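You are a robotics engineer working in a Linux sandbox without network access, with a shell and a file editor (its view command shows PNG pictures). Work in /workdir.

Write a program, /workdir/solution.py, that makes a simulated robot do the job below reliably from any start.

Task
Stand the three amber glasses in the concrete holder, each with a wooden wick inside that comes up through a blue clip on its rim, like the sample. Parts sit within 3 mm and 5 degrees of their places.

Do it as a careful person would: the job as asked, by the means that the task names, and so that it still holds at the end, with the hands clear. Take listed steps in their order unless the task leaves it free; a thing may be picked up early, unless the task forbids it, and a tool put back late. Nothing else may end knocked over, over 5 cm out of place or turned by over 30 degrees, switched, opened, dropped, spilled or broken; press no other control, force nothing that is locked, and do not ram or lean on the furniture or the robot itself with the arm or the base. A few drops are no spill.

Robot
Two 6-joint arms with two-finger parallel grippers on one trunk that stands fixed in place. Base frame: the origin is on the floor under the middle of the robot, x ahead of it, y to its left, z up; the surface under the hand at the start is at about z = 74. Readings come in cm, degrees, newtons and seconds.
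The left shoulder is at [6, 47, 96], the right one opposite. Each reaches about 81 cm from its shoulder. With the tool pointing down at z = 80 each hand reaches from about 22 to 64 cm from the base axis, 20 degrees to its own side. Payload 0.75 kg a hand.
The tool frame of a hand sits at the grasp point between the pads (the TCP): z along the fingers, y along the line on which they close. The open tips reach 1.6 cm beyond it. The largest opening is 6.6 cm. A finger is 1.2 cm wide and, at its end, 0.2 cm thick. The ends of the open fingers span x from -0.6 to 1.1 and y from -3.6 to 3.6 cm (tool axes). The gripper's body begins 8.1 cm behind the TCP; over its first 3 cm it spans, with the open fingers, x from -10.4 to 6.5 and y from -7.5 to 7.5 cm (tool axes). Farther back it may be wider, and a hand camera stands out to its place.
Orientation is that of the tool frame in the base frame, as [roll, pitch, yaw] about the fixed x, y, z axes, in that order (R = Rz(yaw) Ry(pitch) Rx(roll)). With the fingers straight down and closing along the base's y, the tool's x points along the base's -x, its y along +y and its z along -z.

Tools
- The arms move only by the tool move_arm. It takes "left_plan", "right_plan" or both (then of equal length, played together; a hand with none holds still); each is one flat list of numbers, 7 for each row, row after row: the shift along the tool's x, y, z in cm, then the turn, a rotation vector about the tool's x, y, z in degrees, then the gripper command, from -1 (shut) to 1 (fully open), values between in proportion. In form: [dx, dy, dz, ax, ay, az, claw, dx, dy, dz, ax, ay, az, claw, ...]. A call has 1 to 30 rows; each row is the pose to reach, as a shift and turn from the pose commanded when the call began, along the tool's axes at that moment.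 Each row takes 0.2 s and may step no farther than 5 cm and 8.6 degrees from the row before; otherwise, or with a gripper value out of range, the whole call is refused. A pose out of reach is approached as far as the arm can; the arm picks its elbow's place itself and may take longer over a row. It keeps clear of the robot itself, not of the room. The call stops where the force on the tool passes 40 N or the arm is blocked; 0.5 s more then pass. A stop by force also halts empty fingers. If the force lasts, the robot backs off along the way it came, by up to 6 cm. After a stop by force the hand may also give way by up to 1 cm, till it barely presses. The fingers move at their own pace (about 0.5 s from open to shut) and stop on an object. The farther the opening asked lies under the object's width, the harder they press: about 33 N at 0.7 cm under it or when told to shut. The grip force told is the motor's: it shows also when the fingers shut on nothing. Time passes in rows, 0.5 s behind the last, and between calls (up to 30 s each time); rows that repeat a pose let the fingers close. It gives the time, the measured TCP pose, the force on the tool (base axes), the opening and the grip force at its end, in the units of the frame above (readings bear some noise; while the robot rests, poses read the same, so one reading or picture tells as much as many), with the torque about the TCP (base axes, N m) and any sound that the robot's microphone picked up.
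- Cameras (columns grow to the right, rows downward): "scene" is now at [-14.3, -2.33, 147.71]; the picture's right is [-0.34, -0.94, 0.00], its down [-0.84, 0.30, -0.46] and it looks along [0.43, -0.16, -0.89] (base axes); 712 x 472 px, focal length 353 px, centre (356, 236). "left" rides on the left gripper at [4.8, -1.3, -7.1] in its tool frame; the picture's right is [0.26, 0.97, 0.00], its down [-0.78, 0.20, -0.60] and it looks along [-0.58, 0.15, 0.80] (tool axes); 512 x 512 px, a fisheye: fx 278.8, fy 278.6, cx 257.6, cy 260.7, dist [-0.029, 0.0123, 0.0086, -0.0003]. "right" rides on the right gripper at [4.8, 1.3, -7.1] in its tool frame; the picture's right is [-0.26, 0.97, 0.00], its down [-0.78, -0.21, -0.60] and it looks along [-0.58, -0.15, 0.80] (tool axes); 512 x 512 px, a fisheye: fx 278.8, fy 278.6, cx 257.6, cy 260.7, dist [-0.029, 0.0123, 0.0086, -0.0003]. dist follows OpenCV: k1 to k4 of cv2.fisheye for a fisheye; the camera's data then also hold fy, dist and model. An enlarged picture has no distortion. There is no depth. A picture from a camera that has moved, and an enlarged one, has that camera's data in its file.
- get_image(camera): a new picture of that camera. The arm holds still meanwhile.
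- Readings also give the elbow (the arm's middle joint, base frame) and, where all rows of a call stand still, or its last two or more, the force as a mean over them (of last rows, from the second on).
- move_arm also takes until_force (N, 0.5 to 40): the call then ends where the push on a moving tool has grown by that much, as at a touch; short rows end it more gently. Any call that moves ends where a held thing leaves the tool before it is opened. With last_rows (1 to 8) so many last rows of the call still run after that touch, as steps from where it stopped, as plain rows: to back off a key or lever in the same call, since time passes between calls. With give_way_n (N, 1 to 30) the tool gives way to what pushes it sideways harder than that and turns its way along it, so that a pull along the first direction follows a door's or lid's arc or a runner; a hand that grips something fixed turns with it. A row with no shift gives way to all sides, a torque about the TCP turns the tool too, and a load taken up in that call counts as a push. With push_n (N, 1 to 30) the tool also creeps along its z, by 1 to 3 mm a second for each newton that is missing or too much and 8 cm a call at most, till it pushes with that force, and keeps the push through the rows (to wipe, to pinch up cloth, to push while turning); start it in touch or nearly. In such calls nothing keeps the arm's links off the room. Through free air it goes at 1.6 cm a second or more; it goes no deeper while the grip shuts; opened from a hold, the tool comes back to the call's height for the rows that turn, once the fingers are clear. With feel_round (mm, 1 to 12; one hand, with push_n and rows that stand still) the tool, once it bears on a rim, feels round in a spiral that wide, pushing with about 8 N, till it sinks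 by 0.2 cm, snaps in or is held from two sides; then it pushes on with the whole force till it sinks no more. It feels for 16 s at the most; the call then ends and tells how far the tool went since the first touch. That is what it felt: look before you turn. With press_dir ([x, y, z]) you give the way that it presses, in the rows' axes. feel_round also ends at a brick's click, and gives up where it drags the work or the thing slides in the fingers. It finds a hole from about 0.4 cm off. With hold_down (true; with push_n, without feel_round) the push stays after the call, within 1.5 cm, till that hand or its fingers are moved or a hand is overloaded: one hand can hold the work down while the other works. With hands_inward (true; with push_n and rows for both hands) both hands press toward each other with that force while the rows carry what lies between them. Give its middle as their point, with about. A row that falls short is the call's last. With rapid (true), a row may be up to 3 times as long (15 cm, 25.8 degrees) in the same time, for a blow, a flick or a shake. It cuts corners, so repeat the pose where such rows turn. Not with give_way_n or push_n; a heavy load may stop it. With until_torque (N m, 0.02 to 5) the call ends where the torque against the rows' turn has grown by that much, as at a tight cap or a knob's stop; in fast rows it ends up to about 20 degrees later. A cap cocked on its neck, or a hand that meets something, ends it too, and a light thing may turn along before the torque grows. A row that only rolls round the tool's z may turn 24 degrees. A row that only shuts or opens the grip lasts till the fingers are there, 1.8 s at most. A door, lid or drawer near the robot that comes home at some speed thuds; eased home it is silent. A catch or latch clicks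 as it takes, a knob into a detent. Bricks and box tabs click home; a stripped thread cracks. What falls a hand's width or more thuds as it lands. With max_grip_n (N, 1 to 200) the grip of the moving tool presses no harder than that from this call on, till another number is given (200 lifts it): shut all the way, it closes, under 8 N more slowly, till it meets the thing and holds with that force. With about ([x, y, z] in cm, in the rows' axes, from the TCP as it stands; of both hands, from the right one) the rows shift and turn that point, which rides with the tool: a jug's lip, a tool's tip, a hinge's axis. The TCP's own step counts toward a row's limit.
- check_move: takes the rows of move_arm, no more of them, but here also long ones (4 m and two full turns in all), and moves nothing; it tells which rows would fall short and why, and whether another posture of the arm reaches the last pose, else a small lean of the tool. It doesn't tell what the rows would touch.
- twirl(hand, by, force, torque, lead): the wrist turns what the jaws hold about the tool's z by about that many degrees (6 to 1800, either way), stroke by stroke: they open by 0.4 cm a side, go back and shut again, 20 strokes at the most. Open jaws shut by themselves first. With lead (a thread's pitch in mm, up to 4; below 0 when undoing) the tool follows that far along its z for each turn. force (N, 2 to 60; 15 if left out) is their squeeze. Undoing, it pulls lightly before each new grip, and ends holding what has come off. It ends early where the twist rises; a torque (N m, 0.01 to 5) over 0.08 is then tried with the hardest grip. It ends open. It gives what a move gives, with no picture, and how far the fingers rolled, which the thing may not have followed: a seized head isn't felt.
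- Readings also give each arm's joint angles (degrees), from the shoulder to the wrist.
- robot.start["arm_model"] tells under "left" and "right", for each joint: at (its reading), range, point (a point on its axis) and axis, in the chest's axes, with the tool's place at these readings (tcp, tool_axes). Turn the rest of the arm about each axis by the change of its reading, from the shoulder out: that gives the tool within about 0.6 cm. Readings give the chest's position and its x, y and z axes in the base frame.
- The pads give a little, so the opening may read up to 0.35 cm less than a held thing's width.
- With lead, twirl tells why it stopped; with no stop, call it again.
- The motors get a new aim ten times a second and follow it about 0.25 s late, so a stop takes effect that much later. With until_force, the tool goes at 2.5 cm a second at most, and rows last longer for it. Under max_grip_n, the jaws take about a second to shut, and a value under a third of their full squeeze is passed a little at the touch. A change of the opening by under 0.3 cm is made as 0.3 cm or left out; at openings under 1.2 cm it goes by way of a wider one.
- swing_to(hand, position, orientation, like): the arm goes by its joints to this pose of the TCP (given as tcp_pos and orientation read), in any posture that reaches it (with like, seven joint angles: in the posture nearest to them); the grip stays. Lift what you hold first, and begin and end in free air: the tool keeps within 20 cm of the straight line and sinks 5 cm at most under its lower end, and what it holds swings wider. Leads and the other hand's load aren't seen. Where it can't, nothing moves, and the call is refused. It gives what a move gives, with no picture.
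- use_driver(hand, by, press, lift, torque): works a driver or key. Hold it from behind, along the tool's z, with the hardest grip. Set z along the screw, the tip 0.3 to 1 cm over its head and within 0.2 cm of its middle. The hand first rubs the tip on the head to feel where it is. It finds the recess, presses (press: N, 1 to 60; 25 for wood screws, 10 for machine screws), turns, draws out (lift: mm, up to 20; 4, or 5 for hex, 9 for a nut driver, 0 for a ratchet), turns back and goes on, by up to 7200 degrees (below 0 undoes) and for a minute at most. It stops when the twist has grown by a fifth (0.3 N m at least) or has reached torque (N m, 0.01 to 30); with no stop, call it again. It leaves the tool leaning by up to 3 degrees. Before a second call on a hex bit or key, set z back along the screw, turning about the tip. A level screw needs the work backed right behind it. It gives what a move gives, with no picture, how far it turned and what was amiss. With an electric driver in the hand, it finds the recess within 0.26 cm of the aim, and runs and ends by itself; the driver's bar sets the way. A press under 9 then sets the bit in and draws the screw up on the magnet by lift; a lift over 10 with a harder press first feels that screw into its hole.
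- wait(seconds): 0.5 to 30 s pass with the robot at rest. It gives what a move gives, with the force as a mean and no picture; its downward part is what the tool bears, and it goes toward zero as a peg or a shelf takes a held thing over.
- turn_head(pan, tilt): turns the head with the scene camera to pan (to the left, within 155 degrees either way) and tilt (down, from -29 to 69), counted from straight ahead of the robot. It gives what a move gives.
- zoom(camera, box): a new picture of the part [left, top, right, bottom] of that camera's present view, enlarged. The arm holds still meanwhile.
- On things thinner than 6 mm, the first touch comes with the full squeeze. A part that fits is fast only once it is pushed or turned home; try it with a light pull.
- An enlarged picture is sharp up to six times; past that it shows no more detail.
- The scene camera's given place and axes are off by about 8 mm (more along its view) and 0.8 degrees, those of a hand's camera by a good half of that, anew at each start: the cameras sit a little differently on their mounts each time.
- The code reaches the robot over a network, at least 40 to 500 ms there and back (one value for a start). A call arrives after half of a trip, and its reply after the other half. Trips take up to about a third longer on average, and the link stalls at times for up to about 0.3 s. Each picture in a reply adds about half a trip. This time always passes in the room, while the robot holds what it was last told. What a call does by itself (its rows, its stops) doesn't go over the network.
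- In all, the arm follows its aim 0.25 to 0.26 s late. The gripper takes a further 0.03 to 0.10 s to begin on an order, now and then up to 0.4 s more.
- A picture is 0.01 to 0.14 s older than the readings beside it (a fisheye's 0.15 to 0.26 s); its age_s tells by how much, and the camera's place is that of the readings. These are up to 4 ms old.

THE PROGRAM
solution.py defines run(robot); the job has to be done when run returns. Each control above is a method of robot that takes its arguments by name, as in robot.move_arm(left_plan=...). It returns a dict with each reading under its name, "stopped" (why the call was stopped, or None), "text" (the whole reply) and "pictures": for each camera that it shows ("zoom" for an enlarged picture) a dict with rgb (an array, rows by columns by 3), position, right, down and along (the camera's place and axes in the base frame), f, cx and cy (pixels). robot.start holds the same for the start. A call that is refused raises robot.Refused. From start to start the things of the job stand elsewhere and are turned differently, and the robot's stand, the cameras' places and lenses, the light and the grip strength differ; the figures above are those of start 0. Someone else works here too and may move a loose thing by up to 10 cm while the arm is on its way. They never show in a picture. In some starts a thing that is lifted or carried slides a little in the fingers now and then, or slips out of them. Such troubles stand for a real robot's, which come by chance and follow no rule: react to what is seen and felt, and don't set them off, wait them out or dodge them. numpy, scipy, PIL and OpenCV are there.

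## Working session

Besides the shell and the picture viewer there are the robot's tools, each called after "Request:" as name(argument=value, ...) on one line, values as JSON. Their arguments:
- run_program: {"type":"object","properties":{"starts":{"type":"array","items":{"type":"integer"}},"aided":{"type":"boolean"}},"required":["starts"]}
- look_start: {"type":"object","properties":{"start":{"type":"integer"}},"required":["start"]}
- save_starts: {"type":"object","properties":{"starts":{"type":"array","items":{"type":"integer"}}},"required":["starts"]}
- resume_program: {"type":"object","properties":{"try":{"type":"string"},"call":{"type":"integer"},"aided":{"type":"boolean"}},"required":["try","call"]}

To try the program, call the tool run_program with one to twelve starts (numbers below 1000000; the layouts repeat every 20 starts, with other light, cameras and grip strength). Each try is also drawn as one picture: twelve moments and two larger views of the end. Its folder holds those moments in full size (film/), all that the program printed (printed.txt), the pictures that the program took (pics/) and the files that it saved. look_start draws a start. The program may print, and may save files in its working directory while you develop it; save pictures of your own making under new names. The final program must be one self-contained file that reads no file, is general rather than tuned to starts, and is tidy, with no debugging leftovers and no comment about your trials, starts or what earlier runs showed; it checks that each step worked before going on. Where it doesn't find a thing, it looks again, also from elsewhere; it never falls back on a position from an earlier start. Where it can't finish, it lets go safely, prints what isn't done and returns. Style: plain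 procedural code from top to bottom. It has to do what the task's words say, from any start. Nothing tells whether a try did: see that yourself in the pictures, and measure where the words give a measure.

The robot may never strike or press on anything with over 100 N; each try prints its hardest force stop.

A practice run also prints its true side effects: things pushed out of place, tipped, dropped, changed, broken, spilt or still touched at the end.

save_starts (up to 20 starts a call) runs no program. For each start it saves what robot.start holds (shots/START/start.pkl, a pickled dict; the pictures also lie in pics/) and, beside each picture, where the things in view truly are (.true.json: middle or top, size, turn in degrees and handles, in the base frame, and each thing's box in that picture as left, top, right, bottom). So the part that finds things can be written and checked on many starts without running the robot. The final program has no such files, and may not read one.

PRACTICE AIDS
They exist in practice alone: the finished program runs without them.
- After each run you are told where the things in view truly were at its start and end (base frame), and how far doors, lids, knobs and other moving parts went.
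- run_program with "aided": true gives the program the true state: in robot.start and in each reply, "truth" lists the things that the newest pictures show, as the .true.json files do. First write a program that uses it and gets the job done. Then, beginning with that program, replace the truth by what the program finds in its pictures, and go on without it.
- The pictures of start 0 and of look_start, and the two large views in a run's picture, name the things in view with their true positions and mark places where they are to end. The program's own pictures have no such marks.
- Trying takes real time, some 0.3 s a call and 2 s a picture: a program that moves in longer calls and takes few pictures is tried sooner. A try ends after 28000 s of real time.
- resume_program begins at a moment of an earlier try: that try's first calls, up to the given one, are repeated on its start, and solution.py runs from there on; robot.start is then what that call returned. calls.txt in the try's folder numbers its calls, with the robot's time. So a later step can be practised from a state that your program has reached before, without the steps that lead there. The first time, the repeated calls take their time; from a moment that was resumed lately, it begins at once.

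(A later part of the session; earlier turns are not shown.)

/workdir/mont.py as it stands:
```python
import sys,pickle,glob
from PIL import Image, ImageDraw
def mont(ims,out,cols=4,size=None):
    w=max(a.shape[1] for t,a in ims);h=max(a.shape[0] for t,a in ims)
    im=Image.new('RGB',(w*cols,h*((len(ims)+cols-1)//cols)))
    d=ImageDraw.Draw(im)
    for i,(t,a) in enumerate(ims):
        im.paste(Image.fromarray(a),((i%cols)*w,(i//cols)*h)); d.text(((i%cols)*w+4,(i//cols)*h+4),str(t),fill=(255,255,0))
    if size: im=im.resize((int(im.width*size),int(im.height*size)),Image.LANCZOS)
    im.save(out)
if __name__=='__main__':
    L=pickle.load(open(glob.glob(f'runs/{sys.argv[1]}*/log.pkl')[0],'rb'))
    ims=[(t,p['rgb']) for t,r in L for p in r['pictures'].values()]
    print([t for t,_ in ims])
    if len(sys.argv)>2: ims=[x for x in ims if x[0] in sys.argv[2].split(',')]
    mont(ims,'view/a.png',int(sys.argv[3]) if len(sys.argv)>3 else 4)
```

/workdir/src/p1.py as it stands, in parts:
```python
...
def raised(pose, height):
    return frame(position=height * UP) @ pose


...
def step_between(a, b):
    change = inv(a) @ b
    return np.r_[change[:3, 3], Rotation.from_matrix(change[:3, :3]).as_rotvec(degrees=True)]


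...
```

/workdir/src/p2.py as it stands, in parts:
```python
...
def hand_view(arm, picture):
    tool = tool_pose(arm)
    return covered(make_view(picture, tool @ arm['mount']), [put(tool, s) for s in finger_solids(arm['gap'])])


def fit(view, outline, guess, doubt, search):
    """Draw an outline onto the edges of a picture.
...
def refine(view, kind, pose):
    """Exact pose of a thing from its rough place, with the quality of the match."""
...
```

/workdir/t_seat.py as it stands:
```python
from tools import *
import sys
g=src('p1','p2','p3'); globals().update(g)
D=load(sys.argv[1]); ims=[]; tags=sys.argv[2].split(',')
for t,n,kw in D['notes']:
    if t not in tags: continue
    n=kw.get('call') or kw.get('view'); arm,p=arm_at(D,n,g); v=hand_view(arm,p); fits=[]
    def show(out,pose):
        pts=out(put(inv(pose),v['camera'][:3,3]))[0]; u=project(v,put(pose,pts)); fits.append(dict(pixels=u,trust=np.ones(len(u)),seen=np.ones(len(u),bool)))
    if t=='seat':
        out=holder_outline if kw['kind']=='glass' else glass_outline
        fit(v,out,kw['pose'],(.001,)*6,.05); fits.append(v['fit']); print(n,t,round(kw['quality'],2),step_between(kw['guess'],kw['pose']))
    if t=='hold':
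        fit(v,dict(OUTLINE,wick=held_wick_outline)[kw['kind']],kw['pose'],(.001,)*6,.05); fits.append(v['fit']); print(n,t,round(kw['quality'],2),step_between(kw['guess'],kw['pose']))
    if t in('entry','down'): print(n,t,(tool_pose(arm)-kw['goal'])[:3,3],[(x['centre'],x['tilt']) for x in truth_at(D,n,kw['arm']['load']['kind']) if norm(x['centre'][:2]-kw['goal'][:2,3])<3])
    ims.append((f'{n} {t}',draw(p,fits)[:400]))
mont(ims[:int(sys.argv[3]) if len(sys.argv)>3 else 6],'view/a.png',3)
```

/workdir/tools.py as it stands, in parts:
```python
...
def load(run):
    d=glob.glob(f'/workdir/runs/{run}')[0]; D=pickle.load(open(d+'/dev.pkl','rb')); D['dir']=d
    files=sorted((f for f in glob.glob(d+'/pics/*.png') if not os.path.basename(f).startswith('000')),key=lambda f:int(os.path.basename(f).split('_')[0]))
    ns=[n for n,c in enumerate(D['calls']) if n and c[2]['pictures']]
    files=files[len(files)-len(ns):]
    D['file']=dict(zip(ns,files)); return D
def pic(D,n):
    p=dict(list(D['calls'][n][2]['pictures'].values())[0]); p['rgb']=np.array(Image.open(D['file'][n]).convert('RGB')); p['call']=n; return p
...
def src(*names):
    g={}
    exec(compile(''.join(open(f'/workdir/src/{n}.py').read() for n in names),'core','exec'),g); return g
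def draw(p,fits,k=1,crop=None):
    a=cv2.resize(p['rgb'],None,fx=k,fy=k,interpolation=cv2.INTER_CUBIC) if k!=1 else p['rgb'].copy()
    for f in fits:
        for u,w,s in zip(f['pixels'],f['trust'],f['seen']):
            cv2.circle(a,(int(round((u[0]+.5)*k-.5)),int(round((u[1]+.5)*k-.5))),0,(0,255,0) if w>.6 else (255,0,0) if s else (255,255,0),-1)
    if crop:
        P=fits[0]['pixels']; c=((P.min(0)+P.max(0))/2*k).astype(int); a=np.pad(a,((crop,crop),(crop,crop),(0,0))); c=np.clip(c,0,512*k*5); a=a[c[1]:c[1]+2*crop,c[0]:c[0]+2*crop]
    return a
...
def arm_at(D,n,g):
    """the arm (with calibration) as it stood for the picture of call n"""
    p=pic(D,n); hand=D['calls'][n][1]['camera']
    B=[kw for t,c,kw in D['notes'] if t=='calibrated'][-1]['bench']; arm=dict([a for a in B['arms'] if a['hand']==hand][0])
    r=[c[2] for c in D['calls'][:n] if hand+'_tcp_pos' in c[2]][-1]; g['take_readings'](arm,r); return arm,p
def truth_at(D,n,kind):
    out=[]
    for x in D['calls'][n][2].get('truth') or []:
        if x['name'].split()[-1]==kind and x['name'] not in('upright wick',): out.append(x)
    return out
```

Request:
run_program(starts=[0,11], aided=true)

```text
start 0: the program ran to its end; ended at 564 s after 264 calls; force stops 0; side effects: none; picture: runs/015_start0/film.png
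truly, at the start (base frame, cm): amber glass middle [46.1, 20.5, 76.9], turned 135.0 degrees; wooden wick middle [44.3, -15.5, 79.4], turned -73.0 degrees; blue centring clip middle [31.0, -21.9, 75.1], turned -115.0 degrees; amber glass middle [30.1, -9.2, 76.9], turned 11.0 degrees; wooden wick middle [45.0, -19.7, 79.4], turned -93.0 degrees; blue centring clip middle [27.8, 10.7, 75.1], turned 104.0 degrees; amber glass middle [31.4, 20.3, 76.9], turned 149.0 degrees; wooden wick middle [45.6, -23.8, 79.4], turned -66.0 degrees; blue centring clip middle [37.7, -36.3, 75.1], turned 42.0 degrees; wick rack middle [45.0, -19.7, 74.9], turned -81.0 degrees; grey concrete holder middle [40.5, 3.0, 75.1], turned -90.0 degrees; desk socket switch middle [52.3, -25.5, 77.0], turned to 12.0 degrees (shut -12.0, open 12.0); warming table plug middle [52.6, -29.7, 78.0], turned 90.0 degrees; glued sample middle [36.3, 29.7, 79.5], turned -90.0 degrees; green felt pad middle [53.0, 15.0, 75.1]; black bottle cap middle [61.0, 21.0, 83.2], turned 74.0 degrees
truly, at the end (base frame, cm): amber glass middle [40.5, 3.0, 78.1], turned 85.0 degrees; wooden wick middle [40.5, 3.1, 80.4], turned -123.0 degrees; blue centring clip middle [41.0, 11.0, 81.3], turned -124.0 degrees; amber glass middle [40.4, -5.2, 78.1], turned 11.0 degrees; wooden wick middle [40.4, -5.2, 80.4], turned -133.0 degrees; blue centring clip middle [40.0, 3.4, 81.3], turned 55.0 degrees; amber glass middle [40.5, 11.3, 78.1], turned 120.0 degrees; wooden wick middle [40.6, 11.4, 80.5], turned -123.0 degrees; blue centring clip middle [40.0, -4.9, 81.3], turned 47.0 degrees; glued sample middle [36.3, 29.7, 79.5], turned -90.0 degrees; warming table plug middle [52.6, -29.7, 78.0], turned 90.0 degrees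; gift box lid middle [55.0, 34.5, 77.1], turned 86.0 degrees; brown gift box middle [55.0, 34.5, 75.7], turned 86.0 degrees; desk socket switch middle [52.3, -25.5, 77.0], turned to 12.0 degrees (shut -12.0, open 12.0); wick rack middle [44.7, -19.9, 74.9], turned -81.0 degrees; black bottle cap middle [61.0, 21.0, 83.2], turned 74.0 degrees
truly, parts that move: desk socket switch turns from -12 (shut) to 12 (open) degrees: 12 at the start, 12 to 12 on the way, 12 at the end; brown clothes peg jaw turns from 0 (shut) to 12 (open) degrees: -0 at the start, -0 to -0 on the way, -0 at the end; scale tare key slides from 0 (shut) to 2 (open) mm: -0 at the start, -0 to -0 on the way, -0 at the end; scale power key slides from 0 (shut) to 2 (open) mm: -0 at the start, -0 to -0 on the way, -0 at the end
28 calibrated 10 15 [40.67  3.27]
32 survey 3 3 3 sample 1
35 glass [46.24 20.74] L 5 0 -50 1
55 check 1 [0.84] [-0.17 -0.05  0.04] 1.3
58 glass [31.42 20.47] L 0 -30 -60 2
81 check 2 [0.86] [-0.11  0.03 -0.03] 0.2
85 glass [30.55 -8.95] R 0 60 60 0
105 check 0 [0.88] [ 0.02 -0.07  0.09] 0.2
108 wick [ 45.75 -19.12] R 5 90 50 0
131 check 0 [0.86 0.78] [0.06 0.05 4.05] 0.1
134 clip [ 39.08 -36.32] R 5 30 32 0
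156 check 0 [0.95 0.9 ] [ 0.04 -0.06  1.45] 0.7
159 wick [ 44.92 -14.96] R 20 110 60 1
183 check 1 [0.84 0.83] [0.13 0.17 4.05] 0.1
187 clip [28.53 10.81] L 5 -20 -71 1
208 check 1 [0.91 0.74] [0.02 0.02 1.32] 0.1
212 wick [ 46.24 -23.47] R 35 120 60 2
237 check 2 [0.77 0.77] [0.21 0.28 4.06] 0.3
240 clip [ 31.14 -21.33] R 35 70 60 2
262 check 2 [0.93 0.81] [-0.06  0.08  1.32] 0.3
calls 264 pics 80 cpu 25

start 11: the program ran to its end; ended at 724 s after 340 calls; force stops 0; side effects: none; picture: runs/015_start11/film.png
truly, at the start (base frame, cm): amber glass middle [54.1, 26.9, 76.9], turned -108.0 degrees; wooden wick middle [44.6, -15.3, 79.4], turned -89.0 degrees; blue centring clip middle [37.0, -3.3, 75.1], turned -171.0 degrees; amber glass middle [33.5, 35.7, 76.9], turned -86.0 degrees; wooden wick middle [44.1, -19.4, 79.4], turned -109.0 degrees; blue centring clip middle [39.7, 23.8, 75.1], turned -46.0 degrees; amber glass middle [41.8, 13.5, 76.9], turned -101.0 degrees; wooden wick middle [43.6, -23.6, 79.4], turned -82.0 degrees; blue centring clip middle [39.5, 4.4, 75.1], turned 1.0 degrees; wick rack middle [44.1, -19.4, 74.9], turned -97.0 degrees; glued sample middle [44.4, 40.6, 79.5], turned -66.0 degrees; grey concrete holder middle [50.5, 8.0, 75.1], turned -90.0 degrees; desk socket switch middle [62.3, -20.5, 77.0], turned to 12.0 degrees (shut -12.0, open 12.0); warming table plug middle [62.6, -24.7, 78.0], turned 90.0 degrees; green felt pad middle [63.0, 20.0, 75.1]; black bottle cap middle [71.0, 26.0, 83.2], turned 74.0 degrees
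truly, at the end (base frame, cm): amber glass middle [50.6, 16.1, 78.1], turned -108.0 degrees; wooden wick middle [49.1, 8.7, 80.6], turned -105.0 degrees; blue centring clip middle [51.1, -0.6, 81.3], turned -131.0 degrees; amber glass middle [50.5, 8.0, 78.1], turned -124.0 degrees; wooden wick middle [50.7, -0.1, 80.4], turned -129.0 degrees; blue centring clip middle [50.7, 8.5, 81.3], turned -24.0 degrees; amber glass middle [50.5, -0.2, 78.1], turned -124.0 degrees; wooden wick middle [50.5, 16.1, 80.5], turned -40.0 degrees; blue centring clip middle [51.0, 16.6, 81.3], turned -32.0 degrees; glued sample middle [44.4, 40.6, 79.5], turned -66.0 degrees; wick rack middle [44.2, -19.5, 74.9], turned -97.0 degrees; gift box lid middle [65.0, 39.5, 77.1], turned 86.0 degrees; warming table plug middle [62.6, -24.7, 78.0], turned 90.0 degrees; brown gift box middle [65.0, 39.5, 75.7], turned 86.0 degrees; desk socket switch middle [62.3, -20.5, 77.0], turned to 12.0 degrees (shut -12.0, open 12.0); black bottle cap middle [71.0, 26.0, 83.2], turned 74.0 degrees
truly, parts that move: desk socket switch turns from -12 (shut) to 12 (open) degrees: 12 at the start, 12 to 12 on the way, 12 at the end; brown clothes peg jaw turns from 0 (shut) to 12 (open) degrees: -0 at the start, -0 to -0 on the way, -0 at the end
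28 calibrated 10 22 [50.36  7.65]
32 survey 3 3 3 sample 1
35 glass [41.65 13.15] L 25 -30 -50 0
55 check 0 [0.85] [-0.13  0.03  0.07] 1.3
58 glass [33.58 35.48] L 10 -20 -50 1
82 check 1 [0.91] [-0.72  0.18  0.45] 14.2
85 glass [54.19 26.44] L 0 -60 -60 2
105 check 2 [0.82] [ 0.01 -0.03  0.1 ] 0.4
109 wick [ 44.19 -19.54] R 25 70 50 0
132 check 0 [0.81 0.64] [-0.03 -0.02  4.06] 0.3
136 clip [36.76 -3.14] R 25 20 59 0
161 check 0 [0.92 0.9 ] [0.09 0.07 1.41] 0.4
164 wick [ 44.64 -15.5 ] R 0 90 110 None
190 wick [ 35.2  -10.13] L 25 -70 -40 1
219 check 1 [0.86 0.36] [-0.38 -0.03  4.05] 0.7
222 clip [39.33 23.04] L 15 -50 -41 1
243 check 1 [0.86 0.63] [-0.33 -0.01  1.82] 0.6
247 wick [ 43.72 -23.76] R 0 100 100 None
250 trouble
258 survey 0 1 1 sample 1
261 wick [ 43.74 -23.8 ] R 0 90 110 None
287 wick [35.22 -6.27] L 20 -70 -40 2
314 check 2 [0.72 0.72] [-0.17  0.2   4.04] 0.1
317 clip [39.4   3.41] L 5 -50 -80 2
338 check 2 [0.96 0.77] [ 0.07 -0.03  1.34] 0.4
calls 340 pics 96 cpu 36
```

```bash
cd /workdir && ls runs/015_start0/film | tr '\n' ' '; python3 t_seat.py 015_start0 entry,down,seat,hold | cut -c1-150;
```

```text
00_0s.png 01_32s.png 02_64s.png 03_91s.png 04_121s.png 05_157s.png 06_203s.png 07_253s.png 08_314s.png 09_369s.png 10_469s.png 11_564s.png 44 hold 0.77 [ 0.01  0.02  0.01 -0.05 -0.7  -0.  ]
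46 hold 0.75 [ 0.01  0.01 -0.01 -0.17 -0.29 -0.  ]
46 seat 0.77 [-0.07  0.21  0.15 -0.39  0.47 -0.14]
49 entry [-0.04  0.08 -0.02] [([40.3, 3.1, 79.6], 1)]
51 down [-0.01 -0.04  0.16] [([40.4, 3.0, 78.4], 1)]
67 hold 0.86 [-0.03  0.02  0.02  0.11 -0.63 -0.  ]
69 hold 0.79 [-0.   -0.    0.02 -0.17  0.28  0.  ]
69 seat 0.59 [ 0.25  0.15  0.13 -0.01 -0.05 -0.  ]
75 entry [-0.01 -0.07  0.03] [([40.4, 11.5, 79.6], 0)]
77 down [ 0.02 -0.18  0.23] [([40.5, 11.3, 78.4], 0)]
94 hold 0.84 [ 0.03 -0.01 -0.01 -0.03 -0.21 -0.  ]
96 hold 0.7 [-0.01 -0.02  0.01  0.14 -0.   -0.  ]
96 seat 0.87 [-0.01 -0.03  0.21 -0.08 -0.03 -0.08]
99 entry [0.01 0.03 0.09] [([40.4, -5.2, 79.7], 0)]
101 down [ 0.04 -0.01  0.18] [([40.4, -5.3, 78.3], 0)]
117 hold 0.94 [-0.06 -0.02  0.37  0.51  0.72 -1.24]
119 hold 0.92 [-0.09  0.    0.03  0.04 -0.46 -0.48]
119 seat 0.93 [-0.    0.03 -0.06  0.19  0.55 -0.  ]
122 entry [0.04 0.09 0.08] [([40.5, -5.2, 85.9], 1)]
127 down [0.04 0.05 0.19] [([40.4, -5.3, 80.4], 0)]
143 hold 0.95 [ 0.01 -0.01  0.   -0.29 -0.31  1.2 ]
146 hold 0.95 [-0.01 -0.    0.    0.25 -0.02  0.16]
146 seat 0.86 [ 0.03  0.01  0.01  0.29  0.24 -0.  ]
149 entry [-0.03  0.02  0.  ] [([40.0, -4.8, 85.7], 0)]
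152 down [0.07 0.12 0.05] [([40.1, -4.7, 81.3], 0)]
168 hold 0.89 [-0.13 -0.06  0.45  0.46  1.39 -3.5 ]
171 hold 0.94 [-0.01  0.02  0.08 -0.06  0.25  1.54]
171 seat 0.9 [ 0.03  0.14 -0.03 -1.07 -0.16  0.  ]
174 entry [-0.02  0.01  0.08] [([40.4, 3.0, 85.8], 2)]
179 down [0.04 0.07 0.38] [([40.4, 3.0, 80.5], 2)]
196 hold 0.93 [ 0.03  0.05  0.02 -0.14 -0.01  0.56]
198 hold 0.85 [ 0.01  0.01  0.01  0.    0.2  -0.06]
198 seat 0.6 [-0.02  0.03  0.24  0.11  0.56 -0.  ]
201 entry [0.02 0.02 0.08] [([40.1, 3.6, 86.0], 1)]
204 down [ 0.05 -0.12 -0.23] [([40.0, 3.3, 81.3], 0)]
222 hold 0.75 [-0.12 -0.04  0.31  0.6   0.72 -2.81]
225 hold 0.92 [-0.01 -0.   -0.11  0.31  0.59  1.23]
225 seat 0.85 [-0.03  0.09  0.    0.19  0.2   0.  ]
228 entry [-0.02 -0.07  0.07] [([40.4, 11.2, 85.7], 2)]
233 down [0.1  0.11 0.55] [([40.5, 11.4, 80.5], 2)]
249 hold 0.94 [-0.06 -0.    0.04 -0.13  0.12 -0.44]
252 hold 0.94 [ 0.01 -0.    0.01 -0.1   0.06  0.09]
252 seat 0.73 [-0.04  0.11  0.02  0.13 -0.11 -0.  ]
255 entry [-0.06  0.01  0.05] [([41.0, 11.2, 85.7], 0)]
258 down [0.06 0.12 0.06] [([40.9, 11.1, 81.3], 0)]
```

View /workdir/runs/015_start0/film.png

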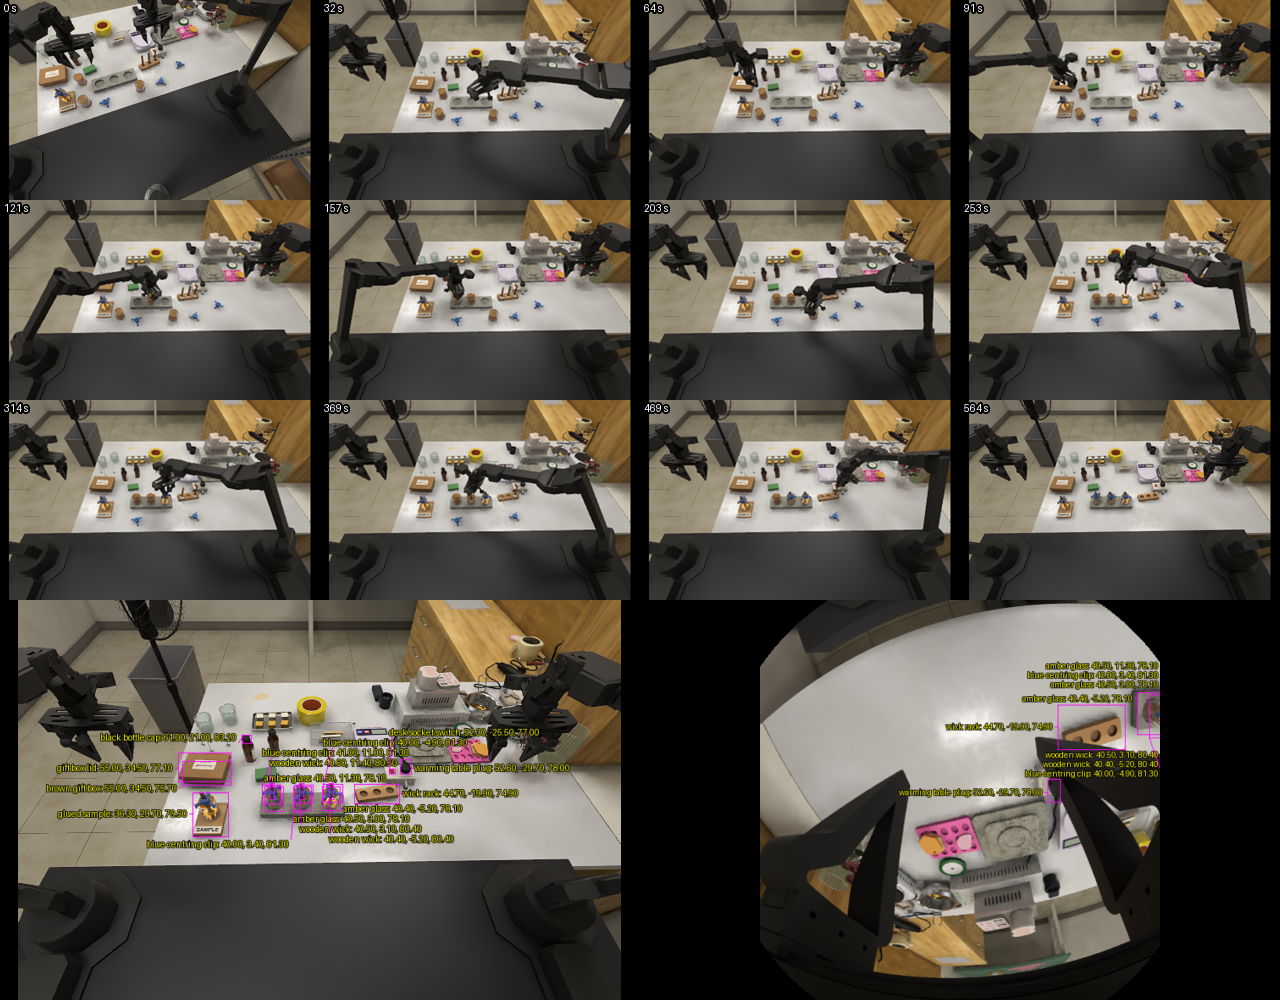

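```bash
cd /workdir && python3 t_seat.py 015_start11 entry,down,seat,hold | cut -c1-150 | sed -n '1,15p;26,42p'; python3 - <<'EOF'
from tools import *
D=load('015_start11')
for n in range(68,83):
    c=D['calls'][n]; r=c[2]; print(n,c[0],r.get('left_tcp_pos'),r.get('left_ft_force'),r.get('left_finger_gap'),[(x['centre'],x['tilt']) for x in truth_at(D,n,'glass') if abs(x['centre'][1]-8)<3])
for t,n,kw in D['notes']:
    if t=='relocate' and 245<n<252: print(n,kw['thing']['pose'][:3,3],[p[:3,3] for p in kw['found']])
ims=[(n,pic(D,n)['rgb'][:400]) for n in D['file'] if 68<n<83 or n in(219,250)]
mont(ims[:6],'view/a.png',3)
EOF
```

```text
44 hold 0.64 [ 0.08  0.01  0.17  0.04 -0.7  -0.  ]
46 hold 0.59 [-0.07 -0.   -0.01  0.24 -0.09  0.  ]
46 seat 0.8 [-0.    0.07 -0.03 -0.3   0.48 -0.13]
49 entry [-0.01 -0.03  0.01] [([50.5, -0.2, 79.4], 1)]
51 down [-0.01  0.01  0.15] [([50.5, -0.1, 78.1], 1)]
67 hold 0.76 [ 0.01  0.02  0.04  0.06 -0.68  0.  ]
70 hold 0.64 [-0.36  0.03  0.33 -1.57  2.86  0.  ]
70 seat 0.88 [ 0.03  0.02  0.01 -0.16 -0.06  0.02]
76 entry [-0.04 -0.01 -0.02] [([50.8, 7.7, 79.1], 3)]
78 down [ 0.16 -0.02  1.31] [([51.0, 7.7, 79.0], 3)]
94 hold 0.86 [ 0.03 -0.    0.02  0.28 -0.41  0.  ]
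96 hold 0.79 [-0.    0.01  0.01  0.02 -0.14 -0.  ]
96 seat 0.65 [ 0.04  0.07  0.3   0.04 -0.19  0.  ]
99 entry [ 0.06  0.02 -0.03] [([50.5, 16.2, 79.7], 1)]
101 down [ 0.   -0.01  0.21] [([50.4, 16.2, 78.5], 1)]
173 hold 0.94 [-0.12  0.01  0.32 -0.14  0.18 -2.04]
175 hold 0.89 [-0.04  0.    0.03  0.12 -0.08 -0.64]
178 entry [-0.05 -0.05  0.01] [([35.4, -10.2, 79.1], 0)]
182 down [0.15 0.02 0.29] [([35.6, -10.0, 78.7], 0)]
199 hold 0.92 [ 0.01 -0.03 -0.2   0.35 -1.28  2.12]
201 hold 0.97 [ 0.03 -0.    0.19 -0.04  0.89  0.42]
201 seat 0.84 [-0.02 -0.01 -0.12  0.09 -0.27 -0.  ]
210 entry [ 0.03 -0.07  0.14] [([50.0, 8.1, 86.2], 0)]
215 down [ 0.11 -0.13  0.57] [([50.1, 8.0, 81.0], 1)]
231 hold 0.94 [-0.07  0.    0.03 -0.11 -0.02  0.02]
233 hold 0.95 [-0.01  0.    0.   -0.1   0.16 -0.09]
233 seat 0.92 [-0.01  0.03 -0.1  -0.15  0.24  0.  ]
236 entry [-0.02 -0.02 -0.08] [([49.8, 8.7, 85.9], 1)]
239 down [ 0.4  -0.31  0.56] [([50.5, 8.5, 82.1], 14)]
270 hold 0.94 [-0.46 -0.05  0.28  0.43  0.47 -1.08]
272 hold 0.89 [-0.1   0.02  0.01  0.01 -0.5  -1.17]
275 entry [-0.01 -0.02 -0.03] [([35.4, -6.1, 79.0], 1)]
68 move_arm [50.62, 7.83, 82.76] [2.5, -2.6, 1.3] 4.92 [([50.5, 8.0, 80.6], 1)]
69 move_arm [50.61, 7.83, 82.73] [2.9, -3.4, 1.7] 4.92 [([50.5, 8.0, 80.6], 1)]
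70 get_image None None None [([50.5, 8.0, 80.6], 1)]
71 move_arm [50.81, 7.78, 81.33] [16.0, -11.1, -5.3] 4.92 [([50.8, 8.0, 79.1], 2)]
72 move_arm [50.96, 7.58, 81.43] [-6.8, 6.0, 2.5] 4.92 [([51.0, 7.7, 79.3], 3)]
73 move_arm [50.78, 7.56, 82.72] [0.7, -0.3, -5.1] 4.92 [([50.8, 7.7, 80.5], 2)]
74 move_arm [50.8, 7.5, 82.16] [3.1, -0.5, 3.4] 4.92 [([50.8, 7.6, 80.0], 3)]
75 move_arm [50.81, 7.55, 81.25] [-3.8, 1.8, 1.6] 4.92 [([50.8, 7.7, 79.1], 3)]
76 get_image None None None [([50.8, 7.7, 79.1], 3)]
77 move_arm [51.01, 7.54, 81.18] [-5.3, 4.4, 12.4] 4.92 [([51.0, 7.7, 79.0], 3)]
78 get_image None None None [([51.0, 7.7, 79.0], 3)]
79 move_arm [50.92, 7.61, 80.16] [-3.1, 2.1, 2.9] 6.02 [([50.5, 8.0, 78.6], 14)]
80 move_arm [51.07, 7.69, 85.26] [4.5, -4.2, -5.1] 6.02 [([50.5, 8.0, 78.6], 14)]
81 move_arm [51.18, 7.67, 85.45] [8.8, -8.2, -3.8] 6.6 [([50.5, 8.0, 78.6], 14)]
82 get_image None None None [([50.5, 8.0, 78.6], 14)]
247 [ 43.29 -24.05  83.91] [array([ 43.72, -23.76,  83.79])]
250 [ 43.72 -23.76  83.79] []
```

View /workdir/view/a.png

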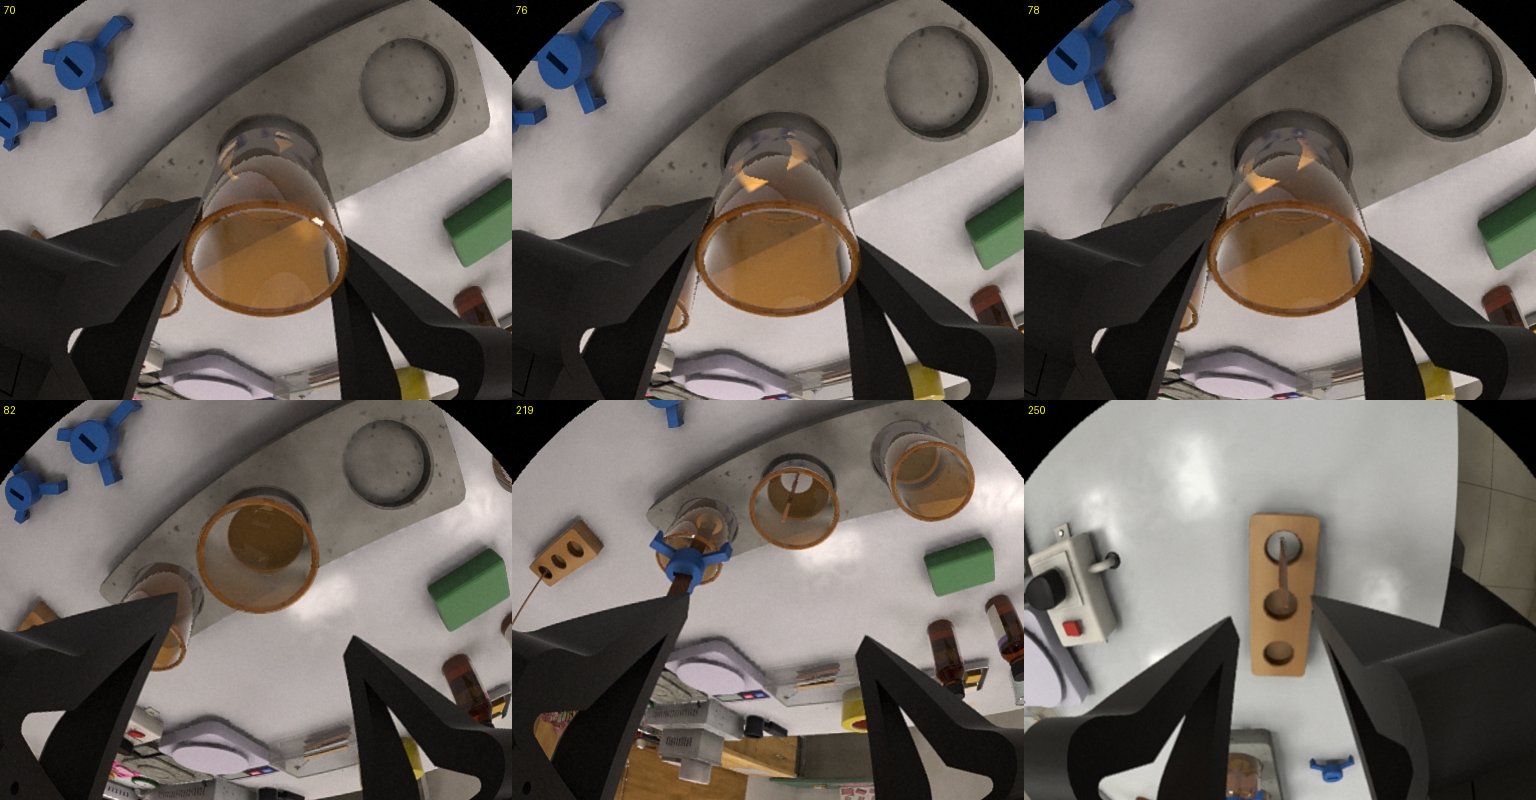

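```bash
cd /workdir && cat > t_g.py <<'EOF'
from tools import *
g=src('p1','p2','p3'); globals().update(g)
ims=[]
for run,ns in (('015_start11',(46,70)),('015_start0',(46,96))):
    D=load(run)
    for t,n,kw in D['notes']:
        if t=='hold' and n in ns:
            arm,p=arm_at(D,n,g); v=hand_view(arm,p)
            for s in (0,.5,1):
                G,q=fit(v,glass_outline,raised(kw['guess'],-s),(0.4, 0.08, 0.4, 1, 6, 0.1),.4); print(run,n,s,round(q,2),step_between(kw['guess'],G))
            fit(v,glass_outline,kw['guess'],(.01,.01,.01,.1,.1,.1),.05)
            ims.append((n,draw(p,[v['fit']],3,330)))
mont(ims,'view/a.png',2)
EOF
python3 t_g.py
```

```text
015_start11 46 0 0.59 [-0.07 -0.   -0.01  0.24 -0.09  0.  ]
015_start11 46 0.5 0.5 [ 0.67 -0.06 -0.44 -0.93 -2.88 -0.  ]
015_start11 46 1 0.51 [ 0.67 -0.06 -0.44 -0.96 -2.88  0.  ]
015_start11 70 0 0.64 [-0.37  0.03  0.34 -1.66  2.85  0.  ]
015_start11 70 0.5 0.64 [-0.36  0.03  0.34 -1.61  2.87  0.  ]
015_start11 70 1 0.64 [-0.36  0.03  0.33 -1.57  2.86  0.  ]
015_start0 46 0 0.75 [ 0.01  0.01 -0.01 -0.17 -0.29 -0.  ]
015_start0 46 0.5 0.75 [ 0.01  0.01 -0.01 -0.2  -0.3  -0.  ]
015_start0 46 1 0.75 [ 0.01  0.01 -0.02 -0.21 -0.33  0.  ]
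015_start0 96 0 0.69 [-0.02 -0.02  0.03  0.09  0.18 -0.  ]
015_start0 96 0.5 0.69 [-0.02 -0.02  0.03  0.1   0.13 -0.  ]
015_start0 96 1 0.7 [-0.01 -0.02  0.01  0.14 -0.   -0.  ]
```

View /workdir/view/a.png

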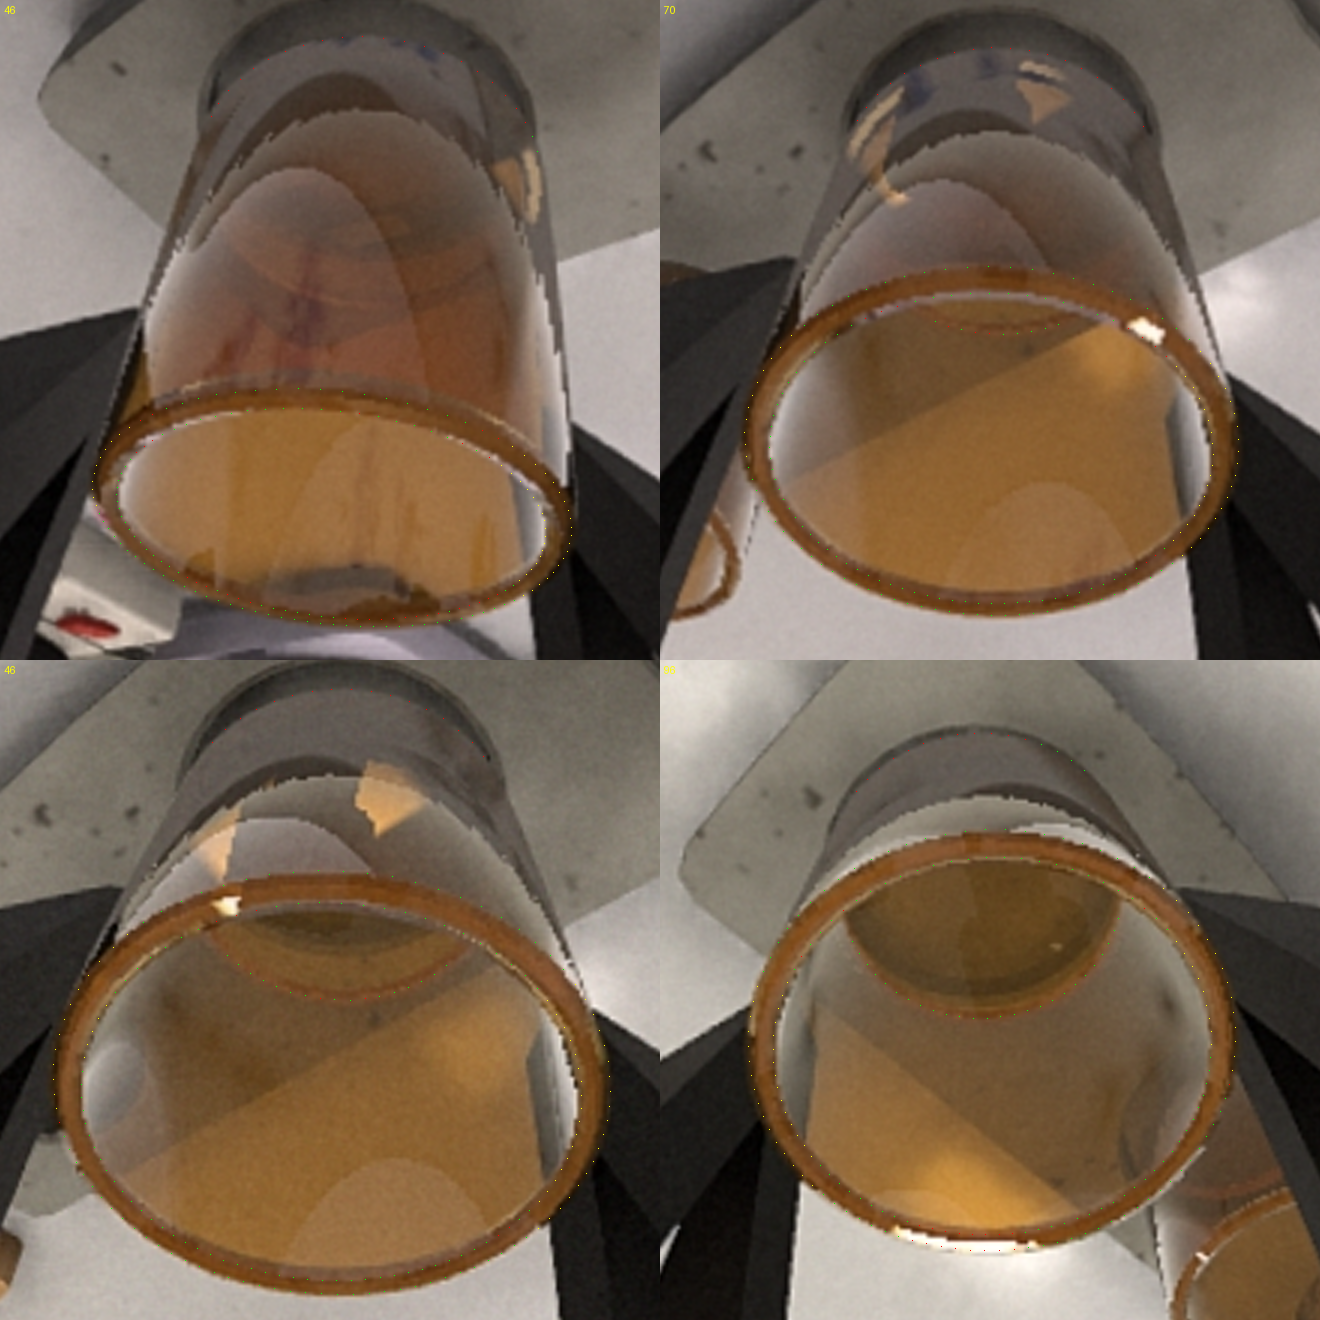

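```bash
cd /workdir && cat > t_g.py <<'EOF'
from tools import *
g=src('p1','p2','p3'); globals().update(g)
ims=[]
for run,ns in (('015_start11',(173,201,250)),('015_start0',(119,222,225))):
    D=load(run)
    for t,n,kw in D['notes']:
        if t in('hold','relocate') and n in ns:
            arm,p=arm_at(D,n,g); v=hand_view(arm,p)
            if t=='hold': G,q=fit(v,held_wick_outline,kw['pose'],(.01,.01,.01,.1,.1,.1),.05)
            else: G,q=refine(v,'wick',kw['thing']['pose']); fit(v,wick_outline,G,(.01,.01,.01,.1,.1,.1),.05); print(q,(G-kw['thing']['pose'])[:3,3])
            v['fit']['pixels']=v['fit']['pixels'][::2];v['fit']['trust']=v['fit']['trust'][::2];v['fit']['seen']=v['fit']['seen'][::2]
            ims.append((n,draw(p,[v['fit']],4,300)[:,150:450].copy()))
mont(ims,'view/a.png',6,.85)
EOF
python3 t_g.py
```

```text
0.5260336864902244 [-0.12  0.55  0.04]
```

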